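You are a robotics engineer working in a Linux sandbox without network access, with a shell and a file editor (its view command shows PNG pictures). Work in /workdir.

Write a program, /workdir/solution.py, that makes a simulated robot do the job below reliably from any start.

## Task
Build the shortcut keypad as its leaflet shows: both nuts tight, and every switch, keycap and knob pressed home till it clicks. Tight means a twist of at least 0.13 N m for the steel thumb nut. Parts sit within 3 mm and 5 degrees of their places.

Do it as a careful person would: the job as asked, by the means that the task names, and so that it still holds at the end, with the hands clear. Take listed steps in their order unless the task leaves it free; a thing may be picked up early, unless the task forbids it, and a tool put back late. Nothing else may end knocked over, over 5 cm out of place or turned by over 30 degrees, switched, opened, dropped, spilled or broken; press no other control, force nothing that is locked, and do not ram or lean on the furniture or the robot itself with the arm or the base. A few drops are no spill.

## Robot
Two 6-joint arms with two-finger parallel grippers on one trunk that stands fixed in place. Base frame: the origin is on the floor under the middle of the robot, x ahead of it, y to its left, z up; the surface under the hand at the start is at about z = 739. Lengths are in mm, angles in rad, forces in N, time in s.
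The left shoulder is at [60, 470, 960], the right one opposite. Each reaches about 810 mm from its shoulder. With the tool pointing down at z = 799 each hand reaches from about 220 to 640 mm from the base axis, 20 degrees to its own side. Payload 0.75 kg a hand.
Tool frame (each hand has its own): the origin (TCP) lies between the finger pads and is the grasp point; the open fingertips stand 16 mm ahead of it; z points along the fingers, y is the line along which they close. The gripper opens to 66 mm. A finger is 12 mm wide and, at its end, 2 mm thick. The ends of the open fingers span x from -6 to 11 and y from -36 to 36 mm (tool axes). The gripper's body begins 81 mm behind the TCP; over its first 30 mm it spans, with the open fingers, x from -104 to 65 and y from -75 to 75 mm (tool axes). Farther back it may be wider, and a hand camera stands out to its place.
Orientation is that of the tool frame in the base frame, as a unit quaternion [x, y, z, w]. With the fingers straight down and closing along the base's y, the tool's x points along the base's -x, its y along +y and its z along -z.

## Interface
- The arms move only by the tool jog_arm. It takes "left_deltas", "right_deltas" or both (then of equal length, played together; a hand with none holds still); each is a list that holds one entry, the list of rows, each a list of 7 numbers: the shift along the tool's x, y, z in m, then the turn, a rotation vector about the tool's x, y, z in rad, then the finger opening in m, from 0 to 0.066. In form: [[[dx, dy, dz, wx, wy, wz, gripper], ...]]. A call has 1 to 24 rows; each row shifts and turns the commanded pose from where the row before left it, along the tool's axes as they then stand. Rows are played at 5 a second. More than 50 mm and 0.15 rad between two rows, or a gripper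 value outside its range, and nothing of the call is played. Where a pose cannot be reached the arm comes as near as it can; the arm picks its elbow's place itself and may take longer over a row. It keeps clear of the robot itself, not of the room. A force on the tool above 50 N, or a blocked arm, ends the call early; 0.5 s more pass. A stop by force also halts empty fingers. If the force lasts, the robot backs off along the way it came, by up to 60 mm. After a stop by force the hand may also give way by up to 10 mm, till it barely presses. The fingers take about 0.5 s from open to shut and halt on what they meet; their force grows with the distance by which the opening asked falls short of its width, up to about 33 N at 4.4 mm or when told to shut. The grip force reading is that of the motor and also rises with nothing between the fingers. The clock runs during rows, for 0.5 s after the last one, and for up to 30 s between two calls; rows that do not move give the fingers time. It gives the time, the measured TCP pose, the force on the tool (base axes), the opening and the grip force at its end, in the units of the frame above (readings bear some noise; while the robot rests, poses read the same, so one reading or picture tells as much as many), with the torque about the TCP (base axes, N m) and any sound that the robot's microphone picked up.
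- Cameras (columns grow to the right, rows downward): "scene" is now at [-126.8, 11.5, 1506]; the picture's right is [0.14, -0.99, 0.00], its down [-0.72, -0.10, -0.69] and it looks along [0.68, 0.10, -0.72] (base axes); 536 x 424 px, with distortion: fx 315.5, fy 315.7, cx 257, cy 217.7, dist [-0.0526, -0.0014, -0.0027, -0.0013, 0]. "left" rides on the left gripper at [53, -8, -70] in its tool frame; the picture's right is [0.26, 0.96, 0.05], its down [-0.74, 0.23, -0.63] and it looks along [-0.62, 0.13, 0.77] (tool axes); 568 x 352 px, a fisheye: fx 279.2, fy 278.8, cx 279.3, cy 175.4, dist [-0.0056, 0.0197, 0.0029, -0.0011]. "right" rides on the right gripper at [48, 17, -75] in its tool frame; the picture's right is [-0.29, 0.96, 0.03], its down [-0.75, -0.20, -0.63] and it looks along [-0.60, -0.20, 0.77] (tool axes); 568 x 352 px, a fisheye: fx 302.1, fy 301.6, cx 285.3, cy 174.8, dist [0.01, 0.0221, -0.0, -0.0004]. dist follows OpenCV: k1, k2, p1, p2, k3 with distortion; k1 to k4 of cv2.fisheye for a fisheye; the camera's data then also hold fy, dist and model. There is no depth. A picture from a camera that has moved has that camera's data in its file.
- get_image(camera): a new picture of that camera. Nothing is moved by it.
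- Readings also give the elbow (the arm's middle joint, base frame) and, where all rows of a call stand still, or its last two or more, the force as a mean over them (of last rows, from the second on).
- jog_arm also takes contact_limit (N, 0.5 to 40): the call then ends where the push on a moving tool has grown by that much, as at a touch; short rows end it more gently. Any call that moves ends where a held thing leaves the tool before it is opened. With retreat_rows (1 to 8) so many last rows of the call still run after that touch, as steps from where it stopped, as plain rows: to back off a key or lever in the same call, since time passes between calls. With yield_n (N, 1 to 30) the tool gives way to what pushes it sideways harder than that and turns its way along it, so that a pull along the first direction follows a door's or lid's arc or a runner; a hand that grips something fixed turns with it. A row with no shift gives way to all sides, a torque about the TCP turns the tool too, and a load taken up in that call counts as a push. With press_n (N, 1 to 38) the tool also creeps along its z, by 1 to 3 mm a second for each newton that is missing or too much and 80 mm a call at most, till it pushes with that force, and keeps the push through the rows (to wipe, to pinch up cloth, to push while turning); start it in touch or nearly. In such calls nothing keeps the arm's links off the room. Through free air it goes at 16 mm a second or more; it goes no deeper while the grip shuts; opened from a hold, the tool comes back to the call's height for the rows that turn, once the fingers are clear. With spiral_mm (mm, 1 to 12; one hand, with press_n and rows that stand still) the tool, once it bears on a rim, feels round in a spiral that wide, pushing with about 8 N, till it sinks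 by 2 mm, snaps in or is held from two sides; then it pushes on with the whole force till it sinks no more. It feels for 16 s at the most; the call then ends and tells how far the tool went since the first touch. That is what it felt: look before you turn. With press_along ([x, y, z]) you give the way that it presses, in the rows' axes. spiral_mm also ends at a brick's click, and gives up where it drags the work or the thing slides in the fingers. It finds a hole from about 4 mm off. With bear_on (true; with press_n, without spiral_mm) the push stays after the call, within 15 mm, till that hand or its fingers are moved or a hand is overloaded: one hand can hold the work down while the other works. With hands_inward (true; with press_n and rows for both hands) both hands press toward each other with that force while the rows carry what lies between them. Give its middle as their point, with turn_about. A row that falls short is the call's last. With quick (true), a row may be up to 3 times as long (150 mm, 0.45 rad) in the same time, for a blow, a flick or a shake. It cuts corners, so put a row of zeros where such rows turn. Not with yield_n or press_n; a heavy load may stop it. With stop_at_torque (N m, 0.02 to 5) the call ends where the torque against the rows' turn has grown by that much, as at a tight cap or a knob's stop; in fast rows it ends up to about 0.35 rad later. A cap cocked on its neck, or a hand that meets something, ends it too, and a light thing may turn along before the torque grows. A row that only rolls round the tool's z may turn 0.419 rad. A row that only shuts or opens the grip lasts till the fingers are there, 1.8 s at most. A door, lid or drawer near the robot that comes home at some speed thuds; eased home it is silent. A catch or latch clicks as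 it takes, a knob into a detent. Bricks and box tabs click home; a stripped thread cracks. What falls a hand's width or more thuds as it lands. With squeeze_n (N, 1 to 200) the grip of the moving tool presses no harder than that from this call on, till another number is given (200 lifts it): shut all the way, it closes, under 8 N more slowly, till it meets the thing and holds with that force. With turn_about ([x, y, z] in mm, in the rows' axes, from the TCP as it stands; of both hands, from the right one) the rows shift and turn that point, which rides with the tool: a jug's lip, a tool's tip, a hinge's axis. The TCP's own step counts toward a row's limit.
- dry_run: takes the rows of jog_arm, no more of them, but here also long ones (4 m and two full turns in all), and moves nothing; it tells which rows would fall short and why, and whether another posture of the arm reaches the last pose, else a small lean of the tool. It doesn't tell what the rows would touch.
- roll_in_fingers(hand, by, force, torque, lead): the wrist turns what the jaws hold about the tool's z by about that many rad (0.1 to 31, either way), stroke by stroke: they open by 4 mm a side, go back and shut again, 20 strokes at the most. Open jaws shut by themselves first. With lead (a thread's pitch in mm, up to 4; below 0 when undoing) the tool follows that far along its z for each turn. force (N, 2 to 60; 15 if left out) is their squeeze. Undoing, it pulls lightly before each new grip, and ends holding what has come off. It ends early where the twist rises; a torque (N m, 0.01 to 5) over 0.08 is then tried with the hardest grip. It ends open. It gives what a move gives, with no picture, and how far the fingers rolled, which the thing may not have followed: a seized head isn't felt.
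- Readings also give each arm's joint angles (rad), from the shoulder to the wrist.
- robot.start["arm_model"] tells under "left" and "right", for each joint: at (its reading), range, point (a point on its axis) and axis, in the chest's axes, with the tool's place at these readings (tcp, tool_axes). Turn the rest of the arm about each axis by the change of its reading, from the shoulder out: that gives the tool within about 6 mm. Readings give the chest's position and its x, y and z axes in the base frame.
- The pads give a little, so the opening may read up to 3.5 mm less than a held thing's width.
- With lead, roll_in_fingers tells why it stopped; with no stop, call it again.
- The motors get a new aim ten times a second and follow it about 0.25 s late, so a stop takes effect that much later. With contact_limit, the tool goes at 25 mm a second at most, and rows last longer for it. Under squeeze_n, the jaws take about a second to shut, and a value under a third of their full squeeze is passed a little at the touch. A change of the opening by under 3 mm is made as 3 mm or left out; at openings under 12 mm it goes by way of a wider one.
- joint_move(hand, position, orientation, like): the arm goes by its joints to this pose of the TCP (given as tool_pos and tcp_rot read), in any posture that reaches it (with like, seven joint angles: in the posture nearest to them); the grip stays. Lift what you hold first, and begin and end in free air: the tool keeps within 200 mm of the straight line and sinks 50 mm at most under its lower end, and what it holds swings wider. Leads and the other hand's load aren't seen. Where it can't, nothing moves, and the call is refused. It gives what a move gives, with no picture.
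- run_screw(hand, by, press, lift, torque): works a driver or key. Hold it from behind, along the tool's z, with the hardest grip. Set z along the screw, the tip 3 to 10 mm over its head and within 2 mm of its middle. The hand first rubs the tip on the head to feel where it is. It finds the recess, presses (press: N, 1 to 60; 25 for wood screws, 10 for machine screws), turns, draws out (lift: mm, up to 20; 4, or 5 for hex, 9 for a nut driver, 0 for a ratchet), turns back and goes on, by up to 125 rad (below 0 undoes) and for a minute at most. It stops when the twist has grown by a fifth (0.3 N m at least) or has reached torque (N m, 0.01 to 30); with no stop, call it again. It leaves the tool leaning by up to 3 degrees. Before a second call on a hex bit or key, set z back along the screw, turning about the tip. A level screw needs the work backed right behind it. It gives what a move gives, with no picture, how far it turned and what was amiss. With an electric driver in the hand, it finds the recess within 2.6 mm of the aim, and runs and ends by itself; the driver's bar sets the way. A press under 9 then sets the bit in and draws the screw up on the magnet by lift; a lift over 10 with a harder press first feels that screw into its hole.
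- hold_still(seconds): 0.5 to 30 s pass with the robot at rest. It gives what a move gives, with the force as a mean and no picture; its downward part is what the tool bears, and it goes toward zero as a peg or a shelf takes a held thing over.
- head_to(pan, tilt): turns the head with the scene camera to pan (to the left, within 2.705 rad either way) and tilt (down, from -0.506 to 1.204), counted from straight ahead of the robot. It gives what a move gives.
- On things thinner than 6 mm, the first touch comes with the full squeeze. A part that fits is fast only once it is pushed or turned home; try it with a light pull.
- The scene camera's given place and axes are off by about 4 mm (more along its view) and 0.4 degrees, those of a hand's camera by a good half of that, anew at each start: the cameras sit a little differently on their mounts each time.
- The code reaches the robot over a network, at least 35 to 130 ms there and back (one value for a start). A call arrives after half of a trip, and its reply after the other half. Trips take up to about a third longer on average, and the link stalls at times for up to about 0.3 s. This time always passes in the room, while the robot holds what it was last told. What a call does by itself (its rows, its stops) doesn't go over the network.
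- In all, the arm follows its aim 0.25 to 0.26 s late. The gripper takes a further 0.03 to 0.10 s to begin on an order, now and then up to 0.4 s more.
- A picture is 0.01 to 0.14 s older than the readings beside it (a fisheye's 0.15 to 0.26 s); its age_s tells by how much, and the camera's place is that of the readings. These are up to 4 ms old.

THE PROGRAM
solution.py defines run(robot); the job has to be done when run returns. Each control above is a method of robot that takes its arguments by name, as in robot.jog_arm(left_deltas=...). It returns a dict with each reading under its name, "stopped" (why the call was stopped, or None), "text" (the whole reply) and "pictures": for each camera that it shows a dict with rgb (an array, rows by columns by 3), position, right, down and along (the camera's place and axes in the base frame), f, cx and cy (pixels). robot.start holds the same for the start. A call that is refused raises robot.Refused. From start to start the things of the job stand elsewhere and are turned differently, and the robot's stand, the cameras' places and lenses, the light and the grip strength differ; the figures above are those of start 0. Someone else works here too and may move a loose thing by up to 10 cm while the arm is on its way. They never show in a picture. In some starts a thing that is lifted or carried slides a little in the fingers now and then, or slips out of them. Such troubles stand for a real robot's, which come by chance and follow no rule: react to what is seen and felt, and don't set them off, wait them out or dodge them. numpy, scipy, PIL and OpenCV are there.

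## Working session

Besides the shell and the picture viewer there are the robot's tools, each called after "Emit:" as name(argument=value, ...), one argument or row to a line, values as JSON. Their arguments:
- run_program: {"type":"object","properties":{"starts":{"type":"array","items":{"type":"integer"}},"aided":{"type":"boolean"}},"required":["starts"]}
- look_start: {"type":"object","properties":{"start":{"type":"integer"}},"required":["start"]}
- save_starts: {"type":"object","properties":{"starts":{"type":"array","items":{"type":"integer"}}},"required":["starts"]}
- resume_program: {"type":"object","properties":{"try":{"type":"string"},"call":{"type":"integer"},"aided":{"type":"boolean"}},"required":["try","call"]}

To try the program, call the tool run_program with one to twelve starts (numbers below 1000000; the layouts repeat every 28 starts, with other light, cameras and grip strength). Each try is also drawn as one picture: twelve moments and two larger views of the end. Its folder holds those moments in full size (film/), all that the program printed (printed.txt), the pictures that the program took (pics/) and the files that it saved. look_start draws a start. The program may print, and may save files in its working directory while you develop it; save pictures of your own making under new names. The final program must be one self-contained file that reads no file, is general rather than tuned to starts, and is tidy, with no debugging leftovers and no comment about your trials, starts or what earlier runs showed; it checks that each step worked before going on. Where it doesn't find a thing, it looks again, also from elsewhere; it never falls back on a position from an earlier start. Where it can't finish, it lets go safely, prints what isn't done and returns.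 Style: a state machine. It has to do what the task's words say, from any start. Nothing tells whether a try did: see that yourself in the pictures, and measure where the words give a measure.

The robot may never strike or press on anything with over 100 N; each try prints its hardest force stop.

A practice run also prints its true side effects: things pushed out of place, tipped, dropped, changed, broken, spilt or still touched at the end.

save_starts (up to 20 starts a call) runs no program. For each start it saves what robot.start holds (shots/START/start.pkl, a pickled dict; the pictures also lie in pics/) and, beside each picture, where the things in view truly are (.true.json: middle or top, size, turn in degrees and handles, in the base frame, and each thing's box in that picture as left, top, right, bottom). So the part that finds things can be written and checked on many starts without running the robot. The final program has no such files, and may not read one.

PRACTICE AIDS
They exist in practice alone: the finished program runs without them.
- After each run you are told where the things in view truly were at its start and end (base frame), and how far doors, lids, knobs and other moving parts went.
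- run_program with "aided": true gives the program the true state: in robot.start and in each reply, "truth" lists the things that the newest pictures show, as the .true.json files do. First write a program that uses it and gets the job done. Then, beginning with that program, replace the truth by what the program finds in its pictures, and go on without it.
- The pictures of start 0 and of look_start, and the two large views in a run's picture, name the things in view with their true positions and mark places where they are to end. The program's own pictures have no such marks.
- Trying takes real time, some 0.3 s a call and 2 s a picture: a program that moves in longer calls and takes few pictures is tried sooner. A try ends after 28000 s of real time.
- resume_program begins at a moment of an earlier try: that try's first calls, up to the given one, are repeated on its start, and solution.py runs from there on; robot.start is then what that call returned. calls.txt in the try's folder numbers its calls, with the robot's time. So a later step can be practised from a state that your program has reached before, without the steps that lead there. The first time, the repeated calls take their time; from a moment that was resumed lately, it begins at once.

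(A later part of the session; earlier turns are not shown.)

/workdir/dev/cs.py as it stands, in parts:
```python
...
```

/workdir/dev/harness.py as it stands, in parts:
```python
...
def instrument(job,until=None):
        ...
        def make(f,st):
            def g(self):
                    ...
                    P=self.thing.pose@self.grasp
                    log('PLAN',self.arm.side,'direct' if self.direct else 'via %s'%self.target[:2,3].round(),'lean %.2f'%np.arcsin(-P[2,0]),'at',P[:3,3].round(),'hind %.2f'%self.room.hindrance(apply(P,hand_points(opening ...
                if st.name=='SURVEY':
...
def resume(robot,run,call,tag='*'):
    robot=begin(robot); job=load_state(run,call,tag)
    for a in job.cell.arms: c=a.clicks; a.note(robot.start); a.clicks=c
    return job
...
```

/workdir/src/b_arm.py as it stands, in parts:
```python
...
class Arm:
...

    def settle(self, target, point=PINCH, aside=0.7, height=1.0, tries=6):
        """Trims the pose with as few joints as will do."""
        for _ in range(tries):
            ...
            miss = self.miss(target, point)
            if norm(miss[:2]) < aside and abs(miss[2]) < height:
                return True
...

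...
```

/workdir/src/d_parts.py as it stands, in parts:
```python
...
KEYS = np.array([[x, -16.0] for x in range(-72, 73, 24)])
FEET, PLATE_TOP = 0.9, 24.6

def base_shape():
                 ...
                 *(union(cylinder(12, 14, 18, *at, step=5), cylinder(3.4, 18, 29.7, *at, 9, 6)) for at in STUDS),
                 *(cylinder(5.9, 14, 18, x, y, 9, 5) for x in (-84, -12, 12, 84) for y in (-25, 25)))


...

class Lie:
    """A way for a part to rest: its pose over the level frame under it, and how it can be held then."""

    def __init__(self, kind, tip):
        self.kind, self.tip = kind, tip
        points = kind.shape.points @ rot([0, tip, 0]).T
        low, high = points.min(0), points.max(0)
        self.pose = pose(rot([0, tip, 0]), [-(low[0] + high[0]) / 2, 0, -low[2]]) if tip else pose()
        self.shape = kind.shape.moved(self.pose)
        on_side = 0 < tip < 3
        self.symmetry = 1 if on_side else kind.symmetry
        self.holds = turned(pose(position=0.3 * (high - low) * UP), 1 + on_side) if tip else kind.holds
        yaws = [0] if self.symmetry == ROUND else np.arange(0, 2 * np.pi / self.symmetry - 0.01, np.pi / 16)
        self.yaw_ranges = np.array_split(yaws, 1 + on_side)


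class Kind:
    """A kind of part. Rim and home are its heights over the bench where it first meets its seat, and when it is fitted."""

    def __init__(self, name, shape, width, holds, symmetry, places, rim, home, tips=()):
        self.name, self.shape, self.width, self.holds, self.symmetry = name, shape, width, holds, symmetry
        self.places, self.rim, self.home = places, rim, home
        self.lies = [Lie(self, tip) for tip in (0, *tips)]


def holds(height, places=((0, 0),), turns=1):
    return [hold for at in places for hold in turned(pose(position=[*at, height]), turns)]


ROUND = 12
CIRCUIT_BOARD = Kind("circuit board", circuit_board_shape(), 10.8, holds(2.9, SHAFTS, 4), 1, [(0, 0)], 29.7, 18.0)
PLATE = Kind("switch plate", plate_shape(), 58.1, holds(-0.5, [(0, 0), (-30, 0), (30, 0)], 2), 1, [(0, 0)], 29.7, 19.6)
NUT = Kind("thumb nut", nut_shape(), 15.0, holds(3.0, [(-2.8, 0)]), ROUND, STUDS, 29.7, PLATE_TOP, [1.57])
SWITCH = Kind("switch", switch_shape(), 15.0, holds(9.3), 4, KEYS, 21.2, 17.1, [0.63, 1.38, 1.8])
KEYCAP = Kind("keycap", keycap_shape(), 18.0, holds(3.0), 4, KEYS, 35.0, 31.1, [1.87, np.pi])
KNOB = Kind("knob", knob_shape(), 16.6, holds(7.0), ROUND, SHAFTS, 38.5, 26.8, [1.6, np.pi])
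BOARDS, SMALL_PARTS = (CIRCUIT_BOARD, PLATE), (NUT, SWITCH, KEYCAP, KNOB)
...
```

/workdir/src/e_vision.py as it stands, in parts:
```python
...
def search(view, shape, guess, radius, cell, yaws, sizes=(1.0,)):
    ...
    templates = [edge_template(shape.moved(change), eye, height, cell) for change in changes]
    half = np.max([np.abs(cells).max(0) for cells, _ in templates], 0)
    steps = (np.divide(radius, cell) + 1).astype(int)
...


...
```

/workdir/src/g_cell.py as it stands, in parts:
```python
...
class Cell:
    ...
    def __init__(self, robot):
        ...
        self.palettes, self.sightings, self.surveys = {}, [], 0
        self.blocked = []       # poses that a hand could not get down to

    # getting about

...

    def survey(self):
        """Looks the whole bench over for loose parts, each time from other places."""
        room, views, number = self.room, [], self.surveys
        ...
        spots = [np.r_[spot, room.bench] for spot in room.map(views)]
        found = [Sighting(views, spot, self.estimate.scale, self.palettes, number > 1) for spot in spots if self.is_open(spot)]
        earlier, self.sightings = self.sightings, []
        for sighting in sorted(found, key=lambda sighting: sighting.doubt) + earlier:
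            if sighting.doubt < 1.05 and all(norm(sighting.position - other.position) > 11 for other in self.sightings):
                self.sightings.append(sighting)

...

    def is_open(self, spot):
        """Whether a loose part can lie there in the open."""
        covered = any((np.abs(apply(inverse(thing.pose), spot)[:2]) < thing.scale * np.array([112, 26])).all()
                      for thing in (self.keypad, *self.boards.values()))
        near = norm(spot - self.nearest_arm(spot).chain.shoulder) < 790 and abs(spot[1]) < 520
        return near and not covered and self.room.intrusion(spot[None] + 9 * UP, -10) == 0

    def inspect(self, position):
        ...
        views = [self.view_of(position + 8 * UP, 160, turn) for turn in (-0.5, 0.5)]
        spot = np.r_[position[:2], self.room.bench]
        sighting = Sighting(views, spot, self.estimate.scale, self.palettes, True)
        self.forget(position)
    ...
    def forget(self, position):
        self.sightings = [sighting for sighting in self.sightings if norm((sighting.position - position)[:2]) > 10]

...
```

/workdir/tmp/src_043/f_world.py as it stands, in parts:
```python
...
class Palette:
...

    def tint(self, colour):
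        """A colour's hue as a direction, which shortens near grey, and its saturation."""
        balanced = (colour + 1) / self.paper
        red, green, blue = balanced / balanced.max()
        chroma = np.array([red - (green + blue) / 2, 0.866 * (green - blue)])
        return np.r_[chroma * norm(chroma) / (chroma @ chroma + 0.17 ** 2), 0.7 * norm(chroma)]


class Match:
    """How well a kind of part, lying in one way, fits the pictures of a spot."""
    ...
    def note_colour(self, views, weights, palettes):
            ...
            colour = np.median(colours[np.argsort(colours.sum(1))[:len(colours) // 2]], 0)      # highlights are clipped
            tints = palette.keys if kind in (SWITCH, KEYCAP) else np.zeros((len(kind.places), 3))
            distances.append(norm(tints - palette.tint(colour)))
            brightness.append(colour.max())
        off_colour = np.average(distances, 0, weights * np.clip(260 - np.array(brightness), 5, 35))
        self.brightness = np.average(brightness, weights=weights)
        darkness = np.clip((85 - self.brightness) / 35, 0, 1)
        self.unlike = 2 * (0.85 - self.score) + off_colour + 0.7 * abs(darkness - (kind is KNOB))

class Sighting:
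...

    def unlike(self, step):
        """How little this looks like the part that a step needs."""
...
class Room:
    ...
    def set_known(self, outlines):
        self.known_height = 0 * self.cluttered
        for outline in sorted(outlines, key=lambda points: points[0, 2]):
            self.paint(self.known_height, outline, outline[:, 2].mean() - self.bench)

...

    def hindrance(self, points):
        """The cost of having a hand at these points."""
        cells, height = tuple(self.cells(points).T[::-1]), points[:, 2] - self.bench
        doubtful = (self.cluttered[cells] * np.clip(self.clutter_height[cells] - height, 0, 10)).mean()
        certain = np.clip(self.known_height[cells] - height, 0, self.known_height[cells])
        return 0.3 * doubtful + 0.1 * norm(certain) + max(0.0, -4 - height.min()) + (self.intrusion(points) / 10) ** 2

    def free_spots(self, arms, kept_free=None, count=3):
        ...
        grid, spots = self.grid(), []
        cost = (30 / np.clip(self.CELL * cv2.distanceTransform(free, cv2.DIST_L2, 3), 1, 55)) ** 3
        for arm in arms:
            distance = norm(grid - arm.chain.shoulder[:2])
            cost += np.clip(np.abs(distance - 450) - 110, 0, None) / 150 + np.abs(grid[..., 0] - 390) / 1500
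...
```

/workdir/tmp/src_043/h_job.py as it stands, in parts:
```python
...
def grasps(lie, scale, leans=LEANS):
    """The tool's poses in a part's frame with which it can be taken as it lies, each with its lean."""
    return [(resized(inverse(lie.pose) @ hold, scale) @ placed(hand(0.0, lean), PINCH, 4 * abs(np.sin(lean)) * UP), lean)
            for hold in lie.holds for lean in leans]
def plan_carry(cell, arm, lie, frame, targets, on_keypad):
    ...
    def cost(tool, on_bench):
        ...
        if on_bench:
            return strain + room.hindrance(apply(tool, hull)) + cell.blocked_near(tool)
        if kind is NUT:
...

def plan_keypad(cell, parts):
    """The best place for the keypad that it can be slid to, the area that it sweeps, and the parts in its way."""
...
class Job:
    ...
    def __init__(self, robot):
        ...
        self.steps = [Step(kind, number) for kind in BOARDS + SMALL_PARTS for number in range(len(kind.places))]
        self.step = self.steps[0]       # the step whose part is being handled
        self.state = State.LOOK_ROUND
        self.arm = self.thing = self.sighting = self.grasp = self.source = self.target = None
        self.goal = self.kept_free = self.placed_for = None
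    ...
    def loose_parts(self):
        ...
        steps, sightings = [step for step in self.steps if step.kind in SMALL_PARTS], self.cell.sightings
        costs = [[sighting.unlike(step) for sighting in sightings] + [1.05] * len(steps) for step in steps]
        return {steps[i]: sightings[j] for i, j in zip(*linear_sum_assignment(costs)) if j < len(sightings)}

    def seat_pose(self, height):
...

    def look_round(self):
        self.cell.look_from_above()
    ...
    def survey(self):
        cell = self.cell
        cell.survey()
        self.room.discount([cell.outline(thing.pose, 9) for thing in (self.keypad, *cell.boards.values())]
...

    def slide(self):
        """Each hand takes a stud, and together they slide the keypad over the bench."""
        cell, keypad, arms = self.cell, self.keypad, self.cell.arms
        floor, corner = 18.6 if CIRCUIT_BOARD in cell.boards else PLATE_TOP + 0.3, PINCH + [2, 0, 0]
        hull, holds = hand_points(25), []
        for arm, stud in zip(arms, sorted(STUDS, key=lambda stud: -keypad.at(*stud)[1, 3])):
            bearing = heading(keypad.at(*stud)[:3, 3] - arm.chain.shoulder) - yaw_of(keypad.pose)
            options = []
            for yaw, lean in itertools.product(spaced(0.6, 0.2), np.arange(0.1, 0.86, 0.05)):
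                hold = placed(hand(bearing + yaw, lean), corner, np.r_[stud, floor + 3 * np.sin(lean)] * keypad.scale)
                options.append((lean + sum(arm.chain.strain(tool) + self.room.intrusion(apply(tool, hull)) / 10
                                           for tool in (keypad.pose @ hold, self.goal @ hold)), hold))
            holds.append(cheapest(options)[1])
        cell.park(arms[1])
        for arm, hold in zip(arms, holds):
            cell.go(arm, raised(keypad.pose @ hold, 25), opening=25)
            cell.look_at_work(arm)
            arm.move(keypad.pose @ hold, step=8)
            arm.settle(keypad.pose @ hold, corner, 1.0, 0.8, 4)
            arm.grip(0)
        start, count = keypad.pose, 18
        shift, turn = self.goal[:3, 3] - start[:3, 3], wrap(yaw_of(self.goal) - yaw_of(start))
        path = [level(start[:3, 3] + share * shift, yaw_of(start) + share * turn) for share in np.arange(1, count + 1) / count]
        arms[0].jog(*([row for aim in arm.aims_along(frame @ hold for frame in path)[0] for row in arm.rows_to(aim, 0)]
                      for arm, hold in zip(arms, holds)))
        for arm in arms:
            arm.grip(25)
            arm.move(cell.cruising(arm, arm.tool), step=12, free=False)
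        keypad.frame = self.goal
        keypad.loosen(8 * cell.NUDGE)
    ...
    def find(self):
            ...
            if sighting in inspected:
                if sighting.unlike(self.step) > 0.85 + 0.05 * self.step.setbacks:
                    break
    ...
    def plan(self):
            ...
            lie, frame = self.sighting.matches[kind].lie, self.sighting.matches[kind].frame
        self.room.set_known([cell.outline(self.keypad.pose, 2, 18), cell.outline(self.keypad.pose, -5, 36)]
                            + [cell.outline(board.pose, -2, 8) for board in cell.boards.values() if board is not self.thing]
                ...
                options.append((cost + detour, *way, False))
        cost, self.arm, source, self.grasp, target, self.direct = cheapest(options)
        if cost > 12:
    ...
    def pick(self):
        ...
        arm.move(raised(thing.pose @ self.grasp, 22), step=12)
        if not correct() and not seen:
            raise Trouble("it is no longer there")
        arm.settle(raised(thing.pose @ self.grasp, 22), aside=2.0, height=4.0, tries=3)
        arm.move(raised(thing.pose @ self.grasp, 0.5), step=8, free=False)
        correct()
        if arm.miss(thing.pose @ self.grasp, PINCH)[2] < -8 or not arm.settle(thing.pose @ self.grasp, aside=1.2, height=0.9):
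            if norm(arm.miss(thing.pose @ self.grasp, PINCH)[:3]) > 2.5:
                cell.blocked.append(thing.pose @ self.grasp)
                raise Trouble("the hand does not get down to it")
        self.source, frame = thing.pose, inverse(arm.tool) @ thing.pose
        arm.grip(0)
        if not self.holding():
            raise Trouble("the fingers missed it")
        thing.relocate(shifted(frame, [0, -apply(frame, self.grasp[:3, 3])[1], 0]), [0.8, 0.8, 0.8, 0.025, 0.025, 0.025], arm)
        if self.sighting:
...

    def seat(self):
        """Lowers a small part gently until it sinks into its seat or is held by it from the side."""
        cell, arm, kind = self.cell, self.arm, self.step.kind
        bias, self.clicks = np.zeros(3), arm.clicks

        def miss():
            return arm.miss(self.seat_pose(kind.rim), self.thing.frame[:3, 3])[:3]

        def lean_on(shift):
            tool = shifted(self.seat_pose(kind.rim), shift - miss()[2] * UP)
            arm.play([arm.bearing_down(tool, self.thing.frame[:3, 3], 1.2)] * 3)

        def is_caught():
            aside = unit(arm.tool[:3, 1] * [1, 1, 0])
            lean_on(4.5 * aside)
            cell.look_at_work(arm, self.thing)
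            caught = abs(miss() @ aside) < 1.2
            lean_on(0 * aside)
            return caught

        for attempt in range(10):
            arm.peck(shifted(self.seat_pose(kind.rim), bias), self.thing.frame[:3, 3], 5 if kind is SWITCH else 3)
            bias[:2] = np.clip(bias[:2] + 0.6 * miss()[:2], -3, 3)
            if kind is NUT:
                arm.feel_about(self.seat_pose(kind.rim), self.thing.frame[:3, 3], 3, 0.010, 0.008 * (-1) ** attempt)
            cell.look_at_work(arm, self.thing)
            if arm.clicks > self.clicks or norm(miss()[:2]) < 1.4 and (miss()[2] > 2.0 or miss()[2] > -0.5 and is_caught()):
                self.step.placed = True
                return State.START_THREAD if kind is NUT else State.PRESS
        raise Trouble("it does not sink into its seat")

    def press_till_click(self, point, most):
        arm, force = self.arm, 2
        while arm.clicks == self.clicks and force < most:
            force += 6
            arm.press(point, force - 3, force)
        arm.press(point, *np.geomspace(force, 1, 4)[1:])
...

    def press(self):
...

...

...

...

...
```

```bash
cd /workdir && python3 - <<'E'
import sys; sys.path.insert(0,'dev')
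from ed import *
# colours
block('f_world','    def tint(self, colour):','class Match:','''    def tint(self, colour):
        """What each channel lacks to the strongest one, weighted by how little the light changes that."""
        balanced = colour / self.paper
        return (balanced.max() - balanced) / max(balanced.max(), 0.4) * [2.5, 3.5, 1.8]


''')
sub('f_world','''            tints = palette.keys if kind in (SWITCH, KEYCAP) else np.zeros((len(kind.places), 3))
            distances.append(norm(tints - palette.tint(colour)))
''','''            tint = palette.tint(colour)
            distances.append(norm(palette.keys - tint) if kind in (SWITCH, KEYCAP) else [0.6 * norm(tint)] * len(kind.places))
''','''        self.brightness = np.average(brightness, weights=weights)
        darkness = np.clip((85 - self.brightness) / 35, 0, 1)
        self.unlike = 2 * (0.85 - self.score) + off_colour''','''        darkness = np.clip((85 - np.average(brightness, weights=weights)) / 35, 0, 1)
        self.unlike = 2 * (0.8 - self.score) + off_colour''',
'''        for outline in sorted(outlines, key=lambda points: points[0, 2]):
            self.paint(self.known_height, outline, outline[:, 2].mean() - self.bench)''',
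'''        for outline in sorted(outlines, key=lambda points: points[:, 2].mean()):
            self.paint(self.known_height, outline, outline[:, 2].mean() - self.bench)''',
'''    def hindrance(self, points):
        """The cost of having a hand at these points."""
''','''    def hindrance(self, tool, hull):
        """The cost of having a hand with this hull at that pose."""
        points = apply(tool, hull)
''','''        return 0.3 * doubtful + 0.1 * norm(certain) + max(0.0, -4 - height.min()) + (self.intrusion(points) / 10) ** 2''',
'''        too_low = (-1.5 - 0.1 * hull[:, 2] - height).max(initial=0)
        return 0.3 * doubtful + 0.1 * norm(certain) + too_low + (self.intrusion(points) / 10) ** 2''',
'''        cost = (30 / np.clip(self.CELL * cv2.distanceTransform(free, cv2.DIST_L2, 3), 1, 55)) ** 3
''','''        cost = (30 / np.clip(self.CELL * cv2.distanceTransform(free, cv2.DIST_L2, 3), 1, 55)) ** 3
        cost += np.clip(300 - grid[..., 0], 0, None) / 100      # nearer the robot the bench ends
''')
sub('e_vision.py','np.abs(cells).max(0) for','np.abs(cells).max(0, initial=1) for')
sub('b_arm','''aside=0.7, height=1.0, tries=6):
        """Trims the pose with as few joints as will do."""''','''aside=0.7, height=1.0, tries=6, across=np.inf):
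        """Trims the pose with as few joints as will do. Across is the line along which the fingers close."""''',
'''abs(miss[2]) < height:''','''abs(miss[2]) < height and abs(miss[:2] @ target[:2, 1]) < across:''')
block('d_parts','class Lie:','def holds(','''class Lie:
    """A way for a part to rest: its pose over the level frame under it, and how it can be held then."""

    def __init__(self, kind, tip):
        self.kind, self.tip, self.stands = kind, tip, tip < 1
        points = kind.shape.points @ rot([0, tip, 0]).T
        low, high = points.min(0), points.max(0)
        self.pose = pose(rot([0, tip, 0]), [-(low[0] + high[0]) / 2, 0, -low[2]]) if tip else pose()
        self.shape = kind.shape.moved(self.pose)
        on_side = 0 < tip < 3
        self.symmetry = 1 if on_side else kind.symmetry
        if self.stands:
            self.holds = kind.holds + [hold @ pose(rot_z(np.pi)) for hold in kind.holds if on_side]
        else:
            self.holds = turned(inverse(self.pose) @ pose(position=0.3 * (high - low) * UP), 1 + on_side)
        yaws = [0] if self.symmetry == ROUND else np.arange(0, 2 * np.pi / self.symmetry - 0.01, np.pi / 16)
        self.yaw_ranges = np.array_split(yaws, 1 + on_side * (1 + 2 * self.stands))

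    def righted(self):
        """The poses in which the part can be put down to get it nearer to upright, each with its cost."""
        rest = [lie for lie in self.kind.lies if lie.tip <= max(0, self.tip - 0.7)][-1]
        tilts = [0] if self.stands or self.kind is SWITCH else spaced(0.4, 0.2)
        return [(2 * abs(tilt), raised(rest.pose @ pose(rot([0, tilt, 0])), 8 * abs(tilt))) for tilt in tilts]


class Kind:
    """A kind of part. Rim and home are its heights over the bench where it first meets its seat, and when it is fitted."""

    def __init__(self, name, shape, width, holds, symmetry, places, rim, home, tips=()):
        self.name, self.shape, self.width, self.holds, self.symmetry = name, shape, width, holds, symmetry
        self.places, self.rim, self.home = places, rim, home
        self.height = shape.points[:, 2].max()
        self.lies = [Lie(self, tip) for tip in (0, *tips)]


''')
sub('d_parts','''FEET, PLATE_TOP = 0.9, 24.6''','''POSTS = np.array([[x, y] for x in (-12.0, 12.0, -84.0, 84.0) for y in (-25, 25)])
FEET, BASE_TOP, PLATE_TOP = 0.9, 14.0, 24.6''','''*(cylinder(5.9, 14, 18, x, y, 9, 5) for x in (-84, -12, 12, 84) for y in (-25, 25)))''','''*(cylinder(5.9, 14, 18, *at, 9, 5) for at in POSTS))''')
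# cell
sub('g_cell','''        found = [Sighting(views, spot, self.estimate.scale, self.palettes, number > 1) for spot in spots if self.is_open(spot)]
''','''        spots = [spot for spot in spots if self.is_open(spot)]
        if thorough and not self.boards:
            spots += [self.keypad.at(x, y, PLATE_TOP)[:3, 3] for x in spaced(96, 24) for y in spaced(20, 20)]
        found = [Sighting(views, spot, self.estimate.scale, self.palettes, thorough) for spot in spots]
''','''    def survey(self):
        """Looks the whole bench over for loose parts, each time from other places."""''','''    def survey(self, thorough):
        """Looks the bench over for parts, each time from other places; if thorough, also for tipped ones and on the keypad."""''',
'''        spot = np.r_[position[:2], self.room.bench]
''','''        spot = np.r_[position[:2], self.room.bench + PLATE_TOP * self.covers(self.keypad, position)]
''','''    def is_open(self, spot):
        """Whether a loose part can lie there in the open."""
        covered = any((np.abs(apply(inverse(thing.pose), spot)[:2]) < thing.scale * np.array([112, 26])).all()
                      for thing in (self.keypad, *self.boards.values()))
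''','''    def covers(self, thing, spot):
        return (np.abs(apply(inverse(thing.pose), spot)[:2]) < self.estimate.scale * np.array([112, 28])).all()

    def is_open(self, spot):
        """Whether a loose part can lie there in the open."""
        covered = any(self.covers(thing, spot) for thing in (self.keypad, *self.boards.values()))
''','''        self.blocked = []       # poses that a hand could not get down to
''','''        self.blocked = []       # poses that a hand could not get down to
        self.misses = []        # places where a hand found nothing to take
''')
# job
sub('h_job','''(resized(inverse(lie.pose) @ hold, scale) @''','''(resized(hold, scale) @''','room.hindrance(apply(tool, hull))','room.hindrance(tool, hull)',
'''        self.step = self.steps[0]       # the step whose part is being handled
''','''        self.step = self.steps[0]       # the step whose part is being handled
        self.fitted = []                # the small parts' steps that are done
''','''        costs = [[sighting.unlike(step) for sighting in sightings] + [1.05] * len(steps) for step in steps]
        return {steps[i]: sightings[j] for i, j in zip(*linear_sum_assignment(costs)) if j < len(sightings)}
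''','''        costs = [[self.unlike(sighting, step) + norm(sighting.position - self.keypad.at(*step.place)[:3, 3]) / 5000
                  for sighting in sightings] + [1.15] * len(steps) for step in steps]
        return {steps[i]: sightings[j] for i, j in zip(*linear_sum_assignment(costs)) if j < len(sightings)}

    def unlike(self, sighting, step):
        """How unlikely it is that this is the loose part for that step."""
        fitted = [self.keypad.at(*done.place)[:3, 3] for done in self.fitted if done.kind in (step.kind, sighting.best.lie.kind)]
        return sighting.unlike(step) + 9 * any(map(sighting.is_at, fitted)) + 0.2 * sum(map(sighting.is_at, self.cell.misses))
''','cell.survey()','cell.survey(self.step.kind in SMALL_PARTS)',
'''if sighting.unlike(self.step) > 0.85''','''if self.unlike(sighting, self.step) > 0.85''')
sub('f_world','''    def unlike(self, step):''','''    def is_at(self, position):
        return norm((self.position - position)[:2]) < 10

    def unlike(self, step):''')
sub('g_cell','if norm((sighting.position - position)[:2]) > 10]','if not sighting.is_at(position)]','all(norm(sighting.position - other.position) > 11 for other in self.sightings)','not any(other.is_at(sighting.position) for other in self.sightings)')
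sub('h_job','''def plan_keypad(cell, parts):''','''def plan_pull(cell, arm, pegs, floor, goal):
    """The cheapest way for an arm to hold the keypad by one of these pegs on its way: cost, arm, the tool's pose on the keypad."""
    keypad, hull, options = cell.keypad, hand_points(22), []
    for peg, yaw, lean in itertools.product(pegs, spaced(0.6, 0.2), np.arange(0.1, 0.86, 0.05)):
        bearing = heading(keypad.at(*peg)[:3, 3] - arm.chain.shoulder) - yaw_of(keypad.pose)
        hold = placed(hand(bearing + yaw, lean), PINCH + [2, 0, 0], np.r_[peg, floor + 0.5 + 3 * np.sin(lean)] * keypad.scale)
        options.append((lean + sum(arm.chain.strain(tool) + cell.room.intrusion(apply(tool, hull)) / 10
                                   for tool in (keypad.pose @ hold, goal @ hold)), arm, hold))
    return cheapest(options)


def plan_keypad(cell, parts):''')
block('h_job','    def slide(self):','        keypad.frame = self.goal','''    def slide(self):
        """The hands slide the keypad over the bench by its studs; if they can't reach both, one takes a post in its middle."""
        cell, keypad, bare = self.cell, self.keypad, CIRCUIT_BOARD in self.cell.boards
        pulls = [plan_pull(cell, arm, [stud], CIRCUIT_BOARD.home if bare else PLATE_TOP, self.goal)
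                 for arm, stud in zip(cell.arms, sorted(STUDS, key=lambda stud: -keypad.at(*stud)[1, 3]))]
        if any(cost > 8 for cost, _, _ in pulls):
            pegs, floor = (POSTS[:4], BASE_TOP) if bare else (SHAFTS, PLATE_TOP + 4)
            pulls = [cheapest(plan_pull(cell, arm, pegs, floor, self.goal) for arm in cell.arms)]
        if pulls[0][0] == np.inf:
            raise Trouble("no hand gets at the keypad")
        arms, holds = list(zip(*pulls))[1:]
        cell.park(arms[0].partner)
        for arm, hold in zip(arms, holds):
            cell.go(arm, raised(keypad.pose @ hold, 25), opening=22)
            cell.look_at_work(arm)
            arm.move(keypad.pose @ hold, step=8, free=False)
            arm.settle(keypad.pose @ hold, PINCH, 1.0, 0.8, 4)
            arm.grip(0)
        start, count = keypad.pose, 18
        shift, turn = self.goal[:3, 3] - start[:3, 3], wrap(yaw_of(self.goal) - yaw_of(start))
        path = [level(start[:3, 3] + share * shift, yaw_of(start) + share * turn) for share in np.arange(1, count + 1) / count]
        arms[0].jog(*([row for aim in arm.aims_along(frame @ hold for frame in path)[0] for row in arm.rows_to(aim, 0)]
                      for arm, hold in zip(arms, holds)))
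        for arm in arms:
            arm.grip(22)
            arm.move(cell.cruising(arm, arm.tool), step=12, free=False)
''')
block('h_job','        self.room.set_known([cell.outline(self.keypad.pose, 2, 18)','        cost, self.arm, source, self.grasp','''        self.note_obstacles()
        seat, options = self.keypad.at(*step.place, kind.rim), []
        for arm in cell.arms:
            if self.kept_free is None and lie.stands:
                options.append((*plan_carry(cell, arm, lie, frame, [(0.0, at) for at in turned(seat, kind.symmetry)], True), True))
        detour = (0.9 if kind is SWITCH else 0.45) + 0.5 * step.setbacks
        for arm in cell.arms:
            if kind in SMALL_PARTS and min((option[0] for option in options), default=np.inf) > detour:
                spots = self.room.free_spots({arm, cell.nearest_arm(seat[:3, 3])}, self.kept_free)
                targets = [(0.05 * rank + cost, at @ resized(rest, cell.estimate.scale)) for cost, rest in lie.righted()
                           for rank, spot in enumerate(spots) for at in turned(pose(position=spot), ROUND)]
                cost, *way = plan_carry(cell, arm, lie, frame, targets, False)
                options.append((cost + detour, *way, False))
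''')
sub('h_job','''    def look_round(self):''','''    def note_obstacles(self):
        cell, keypad = self.cell, self.keypad
        tops = [circle(8, KNOB.rim, *at) for at in SHAFTS] + [circle(5, NUT.rim, *at) for at in STUDS]
        tops += [square(step.kind.width, step.kind.home + step.kind.height, *step.place) for step in self.fitted]
        self.room.set_known([cell.outline(keypad.pose, 2, 18), cell.outline(keypad.pose, -4, PLATE_TOP - 1)]
                            + [apply(keypad.pose, top * keypad.scale) for top in tops]
                            + [cell.outline(board.pose, -2, 8) for board in cell.boards.values() if board is not self.thing]
                            + [circle(25, 15) + part.position for part in self.loose_parts().values() if part is not self.sighting])

    def look_round(self):''','''        if not correct() and not seen:
''','''        if not correct() and not seen:
            cell.misses.append(thing.pose[:3, 3])
''','''        if arm.miss(thing.pose @ self.grasp, PINCH)[2] < -8 or not arm.settle(thing.pose @ self.grasp, aside=1.2, height=0.9):
            if norm(arm.miss(thing.pose @ self.grasp, PINCH)[:3]) > 2.5:
                cell.blocked.append(thing.pose @ self.grasp)
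                raise Trouble("the hand does not get down to it")
''','''        tool = thing.pose @ self.grasp
        if arm.miss(tool, PINCH)[2] > -8:
            arm.settle(tool, aside=1.2, height=0.9, tries=8, across=0.4 if kind is SWITCH else 1.2)
        if norm(arm.miss(tool, PINCH)[:3]) > 2.8:
            cell.blocked.append(tool)
            raise Trouble("the hand does not get down to it")
''','''        if not self.holding():
            raise Trouble("the fingers missed it")''','''        if not self.holding():
            cell.misses.append(thing.pose[:3, 3])
            raise Trouble("the fingers missed it")''')
block('h_job','    def seat(self):','    def fingertips_over','''    def seat(self):
        """Touches down beside the seat, then feels for it until the part sinks deeper than there."""
        cell, arm, kind = self.cell, self.arm, self.step.kind
        point, lift, bias = self.thing.frame[:3, 3], 5 if kind is SWITCH else 3, np.zeros(3)
        arm.clicked = False
        arm.peck(shifted(self.seat_pose(kind.rim), 3.2 * self.keypad.pose[:3, 1]), point, lift)
        on_rim = arm.joints

        def sunk():
            return arm.miss(arm.true_forward(on_rim)[0], point)[2]

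        for attempt in range(10):
            cell.look_at_work(arm, self.thing)
            sight = arm.tool[:3, :3] @ (point - arm.mount[:3, 3])       # the touch tells what the camera can't
            target = self.seat_pose(kind.rim)
            target = shifted(target, sight * (sunk() - arm.miss(target, point)[2]) / sight[2])
            if arm.clicked or sunk() > 1.1 and norm(arm.miss(target, point)[:2]) < 2:
                self.step.placed = True
                return State.START_THREAD if kind is NUT else State.PRESS
            if sunk() < 0:
                on_rim = arm.joints
            arm.peck(shifted(target, bias), point, 3)
            bias[:2] = np.clip(bias[:2] + 0.6 * arm.miss(target, point)[:2], -3, 3)
            if sunk() < 1.8:
                arm.feel_about(target, point, 3, 0.010, 0.008 * (-1) ** attempt)
        raise Trouble("it does not sink into its seat")

    def press_till_click(self, point, most):
        arm, force = self.arm, 2
        while not arm.clicked and force < most and arm.force < 43 + 2 * self.step.setbacks:
            force += 6 if force < 26 else 4
            arm.press(point, force - 2, force)
        arm.press(point, *np.geomspace(force, 1, 4)[1:])

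    def press(self):
        self.press_till_click(self.thing.frame[:3, 3], 26)
        self.let_go()
        return State.CHECK

''')
block('h_job','    def push_home(self):','    def start_thread','''    def push_home(self):
        """Pushes the part down with the shut fingertips; a switch is rocked first, so that its peg finds the board's hole."""
        arm, kind = self.arm, self.step.kind
        self.cell.park(arm.partner)
        self.fingertips_over(arm, (*self.step.place, self.height_of(self.thing.pose[:3, 3]) + kind.height), np.arange(0, 0.8, 0.1))
        if kind is SWITCH:
            arm.feel_about(arm.tool, PINCH, 4, 0.008, 0.008)
        self.press_till_click(PINCH, 42)
        arm.move(raised(arm.tool, 35), step=10, free=False)
        if not arm.clicked:
            raise Trouble("it did not click")
        return State.TICK_OFF

''')
sub('h_job','''        """Sees from two sides whether the part sits at its place."""
        cell, keypad, thing, step, kind = self.cell, self.keypad, self.thing, self.step, self.step.kind
''','''        """A part that has clicked is home; for the others two looks tell whether they sit at their place."""
        cell, keypad, thing, step, kind = self.cell, self.keypad, self.thing, self.step, self.step.kind
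        if self.arm.clicked and kind in (SWITCH, KEYCAP, KNOB):
            return State.TICK_OFF
''','''        self.cell.boards.pop(kind, None)
''','''        if not self.cell.boards.pop(kind, None):
            self.fitted.append(step)
''')
E
sed -i 's/self.room.hindrance(apply(P,hand_points(opening_for(self.step.kind))))/self.room.hindrance(P,hand_points(opening_for(self.step.kind)))/; s/c=a.clicks; a.note(robot.start); a.clicks=c/c=a.clicked; a.note(robot.start); a.clicked=c/' dev/harness.py
cat >> dev/cs.py <<'E'
def untint(t):
    c=t[:2]/np.linalg.norm(t[:2])*t[2]/0.7; v=np.linalg.solve([[1,-.5,-.5],[0,.866,-.866],[1,1,1]],[*c,0]); return (v.max()-v)*[2.5,3.5,1.8]
E
python3 - <<'E'
exec(open('/workdir/dev/cs.py').read())
def fix(pal):
    for d in pal.values():
        if d['keys'].min()<-0.01: d['keys']=np.array([untint(t) for t in d['keys']])
for f in glob.glob('/workdir/tmp/cases_*.pkl')+glob.glob('/workdir/tmp/sv_*.pkl'):
    D=pickle.load(open(f,'rb'))
    for c in (D if isinstance(D,list) else [D]): fix(c['pal'])
    pickle.dump(D,open(f,'wb'))
E
export OMP_NUM_THREADS=1; python3 dev/cls.py '042*' > tmp/a.txt & python3 dev/cls.py '043*' > tmp/b.txt; wait; cat tmp/a.txt tmp/b.txt
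```

```text
29 398 pink keycap 0 -> switch 0.0 0.50 doubt 0.80
29 457 pink keycap 0 -> switch 0.0 0.40 doubt 1.03
31 148 ?keycap 2 None -> keycap 3.1 0.69 doubt 0.57
31 311 ?thumb nut 1 None -> thumb nut 0.0 0.75 doubt 0.47
31 315 ?thumb nut 1 None -> thumb nut 0.0 0.76 doubt 0.51
31 381 ?thumb nut 1 None -> thumb nut 0.0 0.75 doubt 0.48
31 386 ?thumb nut 1 None -> thumb nut 0.0 0.16 doubt 1.32
31 390 ?thumb nut 1 None -> thumb nut 0.0 0.18 doubt 1.76
31 408 ?thumb nut 1 None -> thumb nut 0.0 0.72 doubt 0.23
31 412 ?thumb nut 1 None -> thumb nut 0.0 0.73 doubt 0.23
31 445 ?thumb nut 2 None -> thumb nut 1.6 0.56 doubt 0.70
31 450 ?thumb nut 2 None -> thumb nut 0.0 0.75 doubt 0.49
31 455 ?thumb nut 2 None -> thumb nut 1.6 0.38 doubt 0.98
31 513 ?thumb nut 2 None -> thumb nut 0.0 0.76 doubt 0.37
31 518 ?thumb nut 2 None -> thumb nut 0.0 0.21 doubt 1.21
31 700 ?switch 1 None -> switch 0.0 0.83 doubt 0.09
31 704 ?switch 1 None -> switch 0.0 0.80 doubt 0.11
31 729 ?switch 1 None -> switch 0.0 0.76 doubt 0.30
31 793 ?switch 2 None -> switch 0.0 0.62 doubt 0.56
31 855 ?switch 3 None -> switch 0.0 0.67 doubt 0.37
31 859 ?switch 3 None -> switch 0.0 0.70 doubt 0.35
31 966 ?switch 4 None -> switch 0.0 0.74 doubt 0.26
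31 970 ?switch 4 None -> switch 0.0 0.77 doubt 0.22
37 952 ?switch 4 None -> switch 1.8 0.10 doubt 1.86
37 1171 ?keycap 1 None -> keycap 3.1 0.82 doubt 0.15
37 1175 ?keycap 1 None -> keycap 3.1 0.69 doubt 0.38
37 1198 ?keycap 1 None -> keycap 0.0 0.09 doubt 1.57
37 1202 ?keycap 1 None -> thumb nut 0.0 0.36 doubt 0.92
37 1342 ?keycap 2 None -> thumb nut 1.6 0.36 doubt 1.57
37 1348 ?keycap 2 None -> knob 0.0 0.44 doubt 1.40
37 1353 ?keycap 2 None -> thumb nut 0.0 0.24 doubt 1.22
37 1359 ?keycap 2 None -> thumb nut 1.6 0.40 doubt 1.01
37 1363 ?keycap 2 None -> thumb nut 1.6 0.51 doubt 1.25
('switch', 0) 34 score [0.57 0.77] doubt [0.37 0.69] z [0.18 1.54 5.91]
('thumb nut', 0) 22 score [0.69 0.78] doubt [0.17 0.42] z [-3.21 -1.66  0.8 ]
('keycap', 0) 29 score [0.66 0.79] doubt [0.15 0.4 ] z [-1.53 -0.19  2.21]
('keycap', 1.9) 4 score [0.52 0.63] doubt [0.53 0.74] z [-2.92 -1.44 -0.25]
('keycap', 3.1) 2 score [0.64 0.65] doubt [0.4  0.42] z [1.16 1.29 1.42]
0.7223211642234556
28 267 ?knob 1 None -> knob 0.0 0.86 doubt -0.01
33 1023 ?switch 6 None -> knob 0.0 0.37 doubt 1.84
33 1028 ?switch 6 None -> knob 3.1 0.14 doubt 1.80
33 1033 ?switch 6 None -> keycap 1.9 0.15 doubt 1.79
33 1037 ?switch 6 None -> keycap 0.0 0.14 doubt 2.03
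33 1041 ?switch 6 None -> thumb nut 0.0 0.40 doubt 2.03
34 146 ?keycap 7 None -> keycap 0.0 0.74 doubt 0.22
34 165 ?keycap 7 None -> keycap 0.0 0.71 doubt 0.29
34 950 white key switch 0 -> thumb nut 0.0 0.49 doubt 0.65
34 1180 ?keycap 5 None -> keycap 0.0 0.73 doubt 0.30
34 1228 ?keycap 6 None -> keycap 0.0 0.90 doubt -0.11
34 1375 ?keycap 7 None -> keycap 0.0 0.74 doubt 0.23
34 1461 ?knob 2 None -> knob 0.0 0.83 doubt 0.15
38 112 ?thumb nut 1 None -> switch 0.0 0.03 doubt 1.99
38 121 blue network plug 90 -> switch 0.0 0.19 doubt 1.51
38 979 blue key switch 123 -> knob 1.6 0.34 doubt 0.96
38 1045 ?switch 7 None -> thumb nut 1.6 0.51 doubt 0.87
38 1195 ?keycap 1 None -> keycap 0.0 0.76 doubt 0.60
41 233 ?keycap 2 None -> thumb nut 0.0 0.10 doubt 1.96
41 1251 ?keycap 5 None -> keycap 0.0 0.87 doubt -0.08
41 1332 ?keycap 7 None -> keycap 0.0 0.80 doubt 0.13
41 1376 ?knob 1 None -> knob 0.0 0.81 doubt 0.02
('switch', 0) 48 score [0.49 0.7 ] doubt [0.36 0.96] z [0.18 1.86 3.15]
('keycap', 0) 45 score [0.5  0.79] doubt [0.19 0.79] z [-1.94 -0.63  0.81]
('knob', 0) 8 score [0.77 0.9 ] doubt [-0.07  0.12] z [-2.3  -1.55 -0.94]
('thumb nut', 0) 31 score [0.63 0.79] doubt [0.22 0.39] z [-2.55 -1.07  0.3 ]
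('switch', 1.8) 6 score [0.7  0.75] doubt [0.25 0.4 ] z [-0.45  0.07  3.04]
('switch', 0.6) 4 score [0.74 0.76] doubt [0.55 0.58] z [2.3  2.35 2.57]
('switch', 1.4) 2 score [0.83 0.85] doubt [0.04 0.05] z [1.62 1.88 2.15]
0.7080560376845211
```

```bash
cd /workdir && wc -l src/*.py dev/*.py
```

```text
   133 src/a_geometry.py
   342 src/b_arm.py
    98 src/c_shapes.py
   139 src/d_parts.py
   176 src/e_vision.py
    41 src/e_vision2.py
   105 src/f_things.py
   183 src/f_world.py
   225 src/g_cell.py
   548 src/h_job.py
    38 dev/an_true.py
    30 dev/biasfit.py
    14 dev/cal.py
    35 dev/cal13.py
    15 dev/cal2.py
     9 dev/calls.py
    17 dev/cases.py
    10 dev/cls.py
    33 dev/col.py
    17 dev/col2.py
    15 dev/col3.py
    12 dev/cs.py
    11 dev/ed.py
     8 dev/er.py
    20 dev/ex1.py
    13 dev/ex10.py
    32 dev/ex11.py
    15 dev/ex12.py
    14 dev/ex2.py
    31 dev/ex3.py
    31 dev/ex4.py
    16 dev/ex5.py
    38 dev/ex6.py
    24 dev/ex7.py
    15 dev/ex8.py
    16 dev/ex9.py
    44 dev/ex_base.py
    80 dev/exlib.py
    39 dev/fitdims.py
    18 dev/fric.py
     8 dev/full.py
    43 dev/geo.py
    99 dev/harness.py
    25 dev/kin.py
     7 dev/lag.py
    32 dev/lib.py
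    13 dev/mkcases_survey.py
    13 dev/mont.py
    31 dev/off.py
    22 dev/plot.py
    20 dev/ps.py
    25 dev/rec.py
    27 dev/rp.py
    19 dev/sd.py
    31 dev/shapes0.py
    19 dev/show.py
     3 dev/stack.py
    15 dev/sv.py
    19 dev/svt.py
    15 dev/t_head.py
    10 dev/tm.py
     8 dev/to.py
    12 dev/tr.py
    11 dev/tw.py
    16 dev/tw2.py
    26 dev/util.py
    72 dev/vis0.py
     9 dev/where.py
    10 dev/zb.py
    13 dev/zm.py
  3373 total
```

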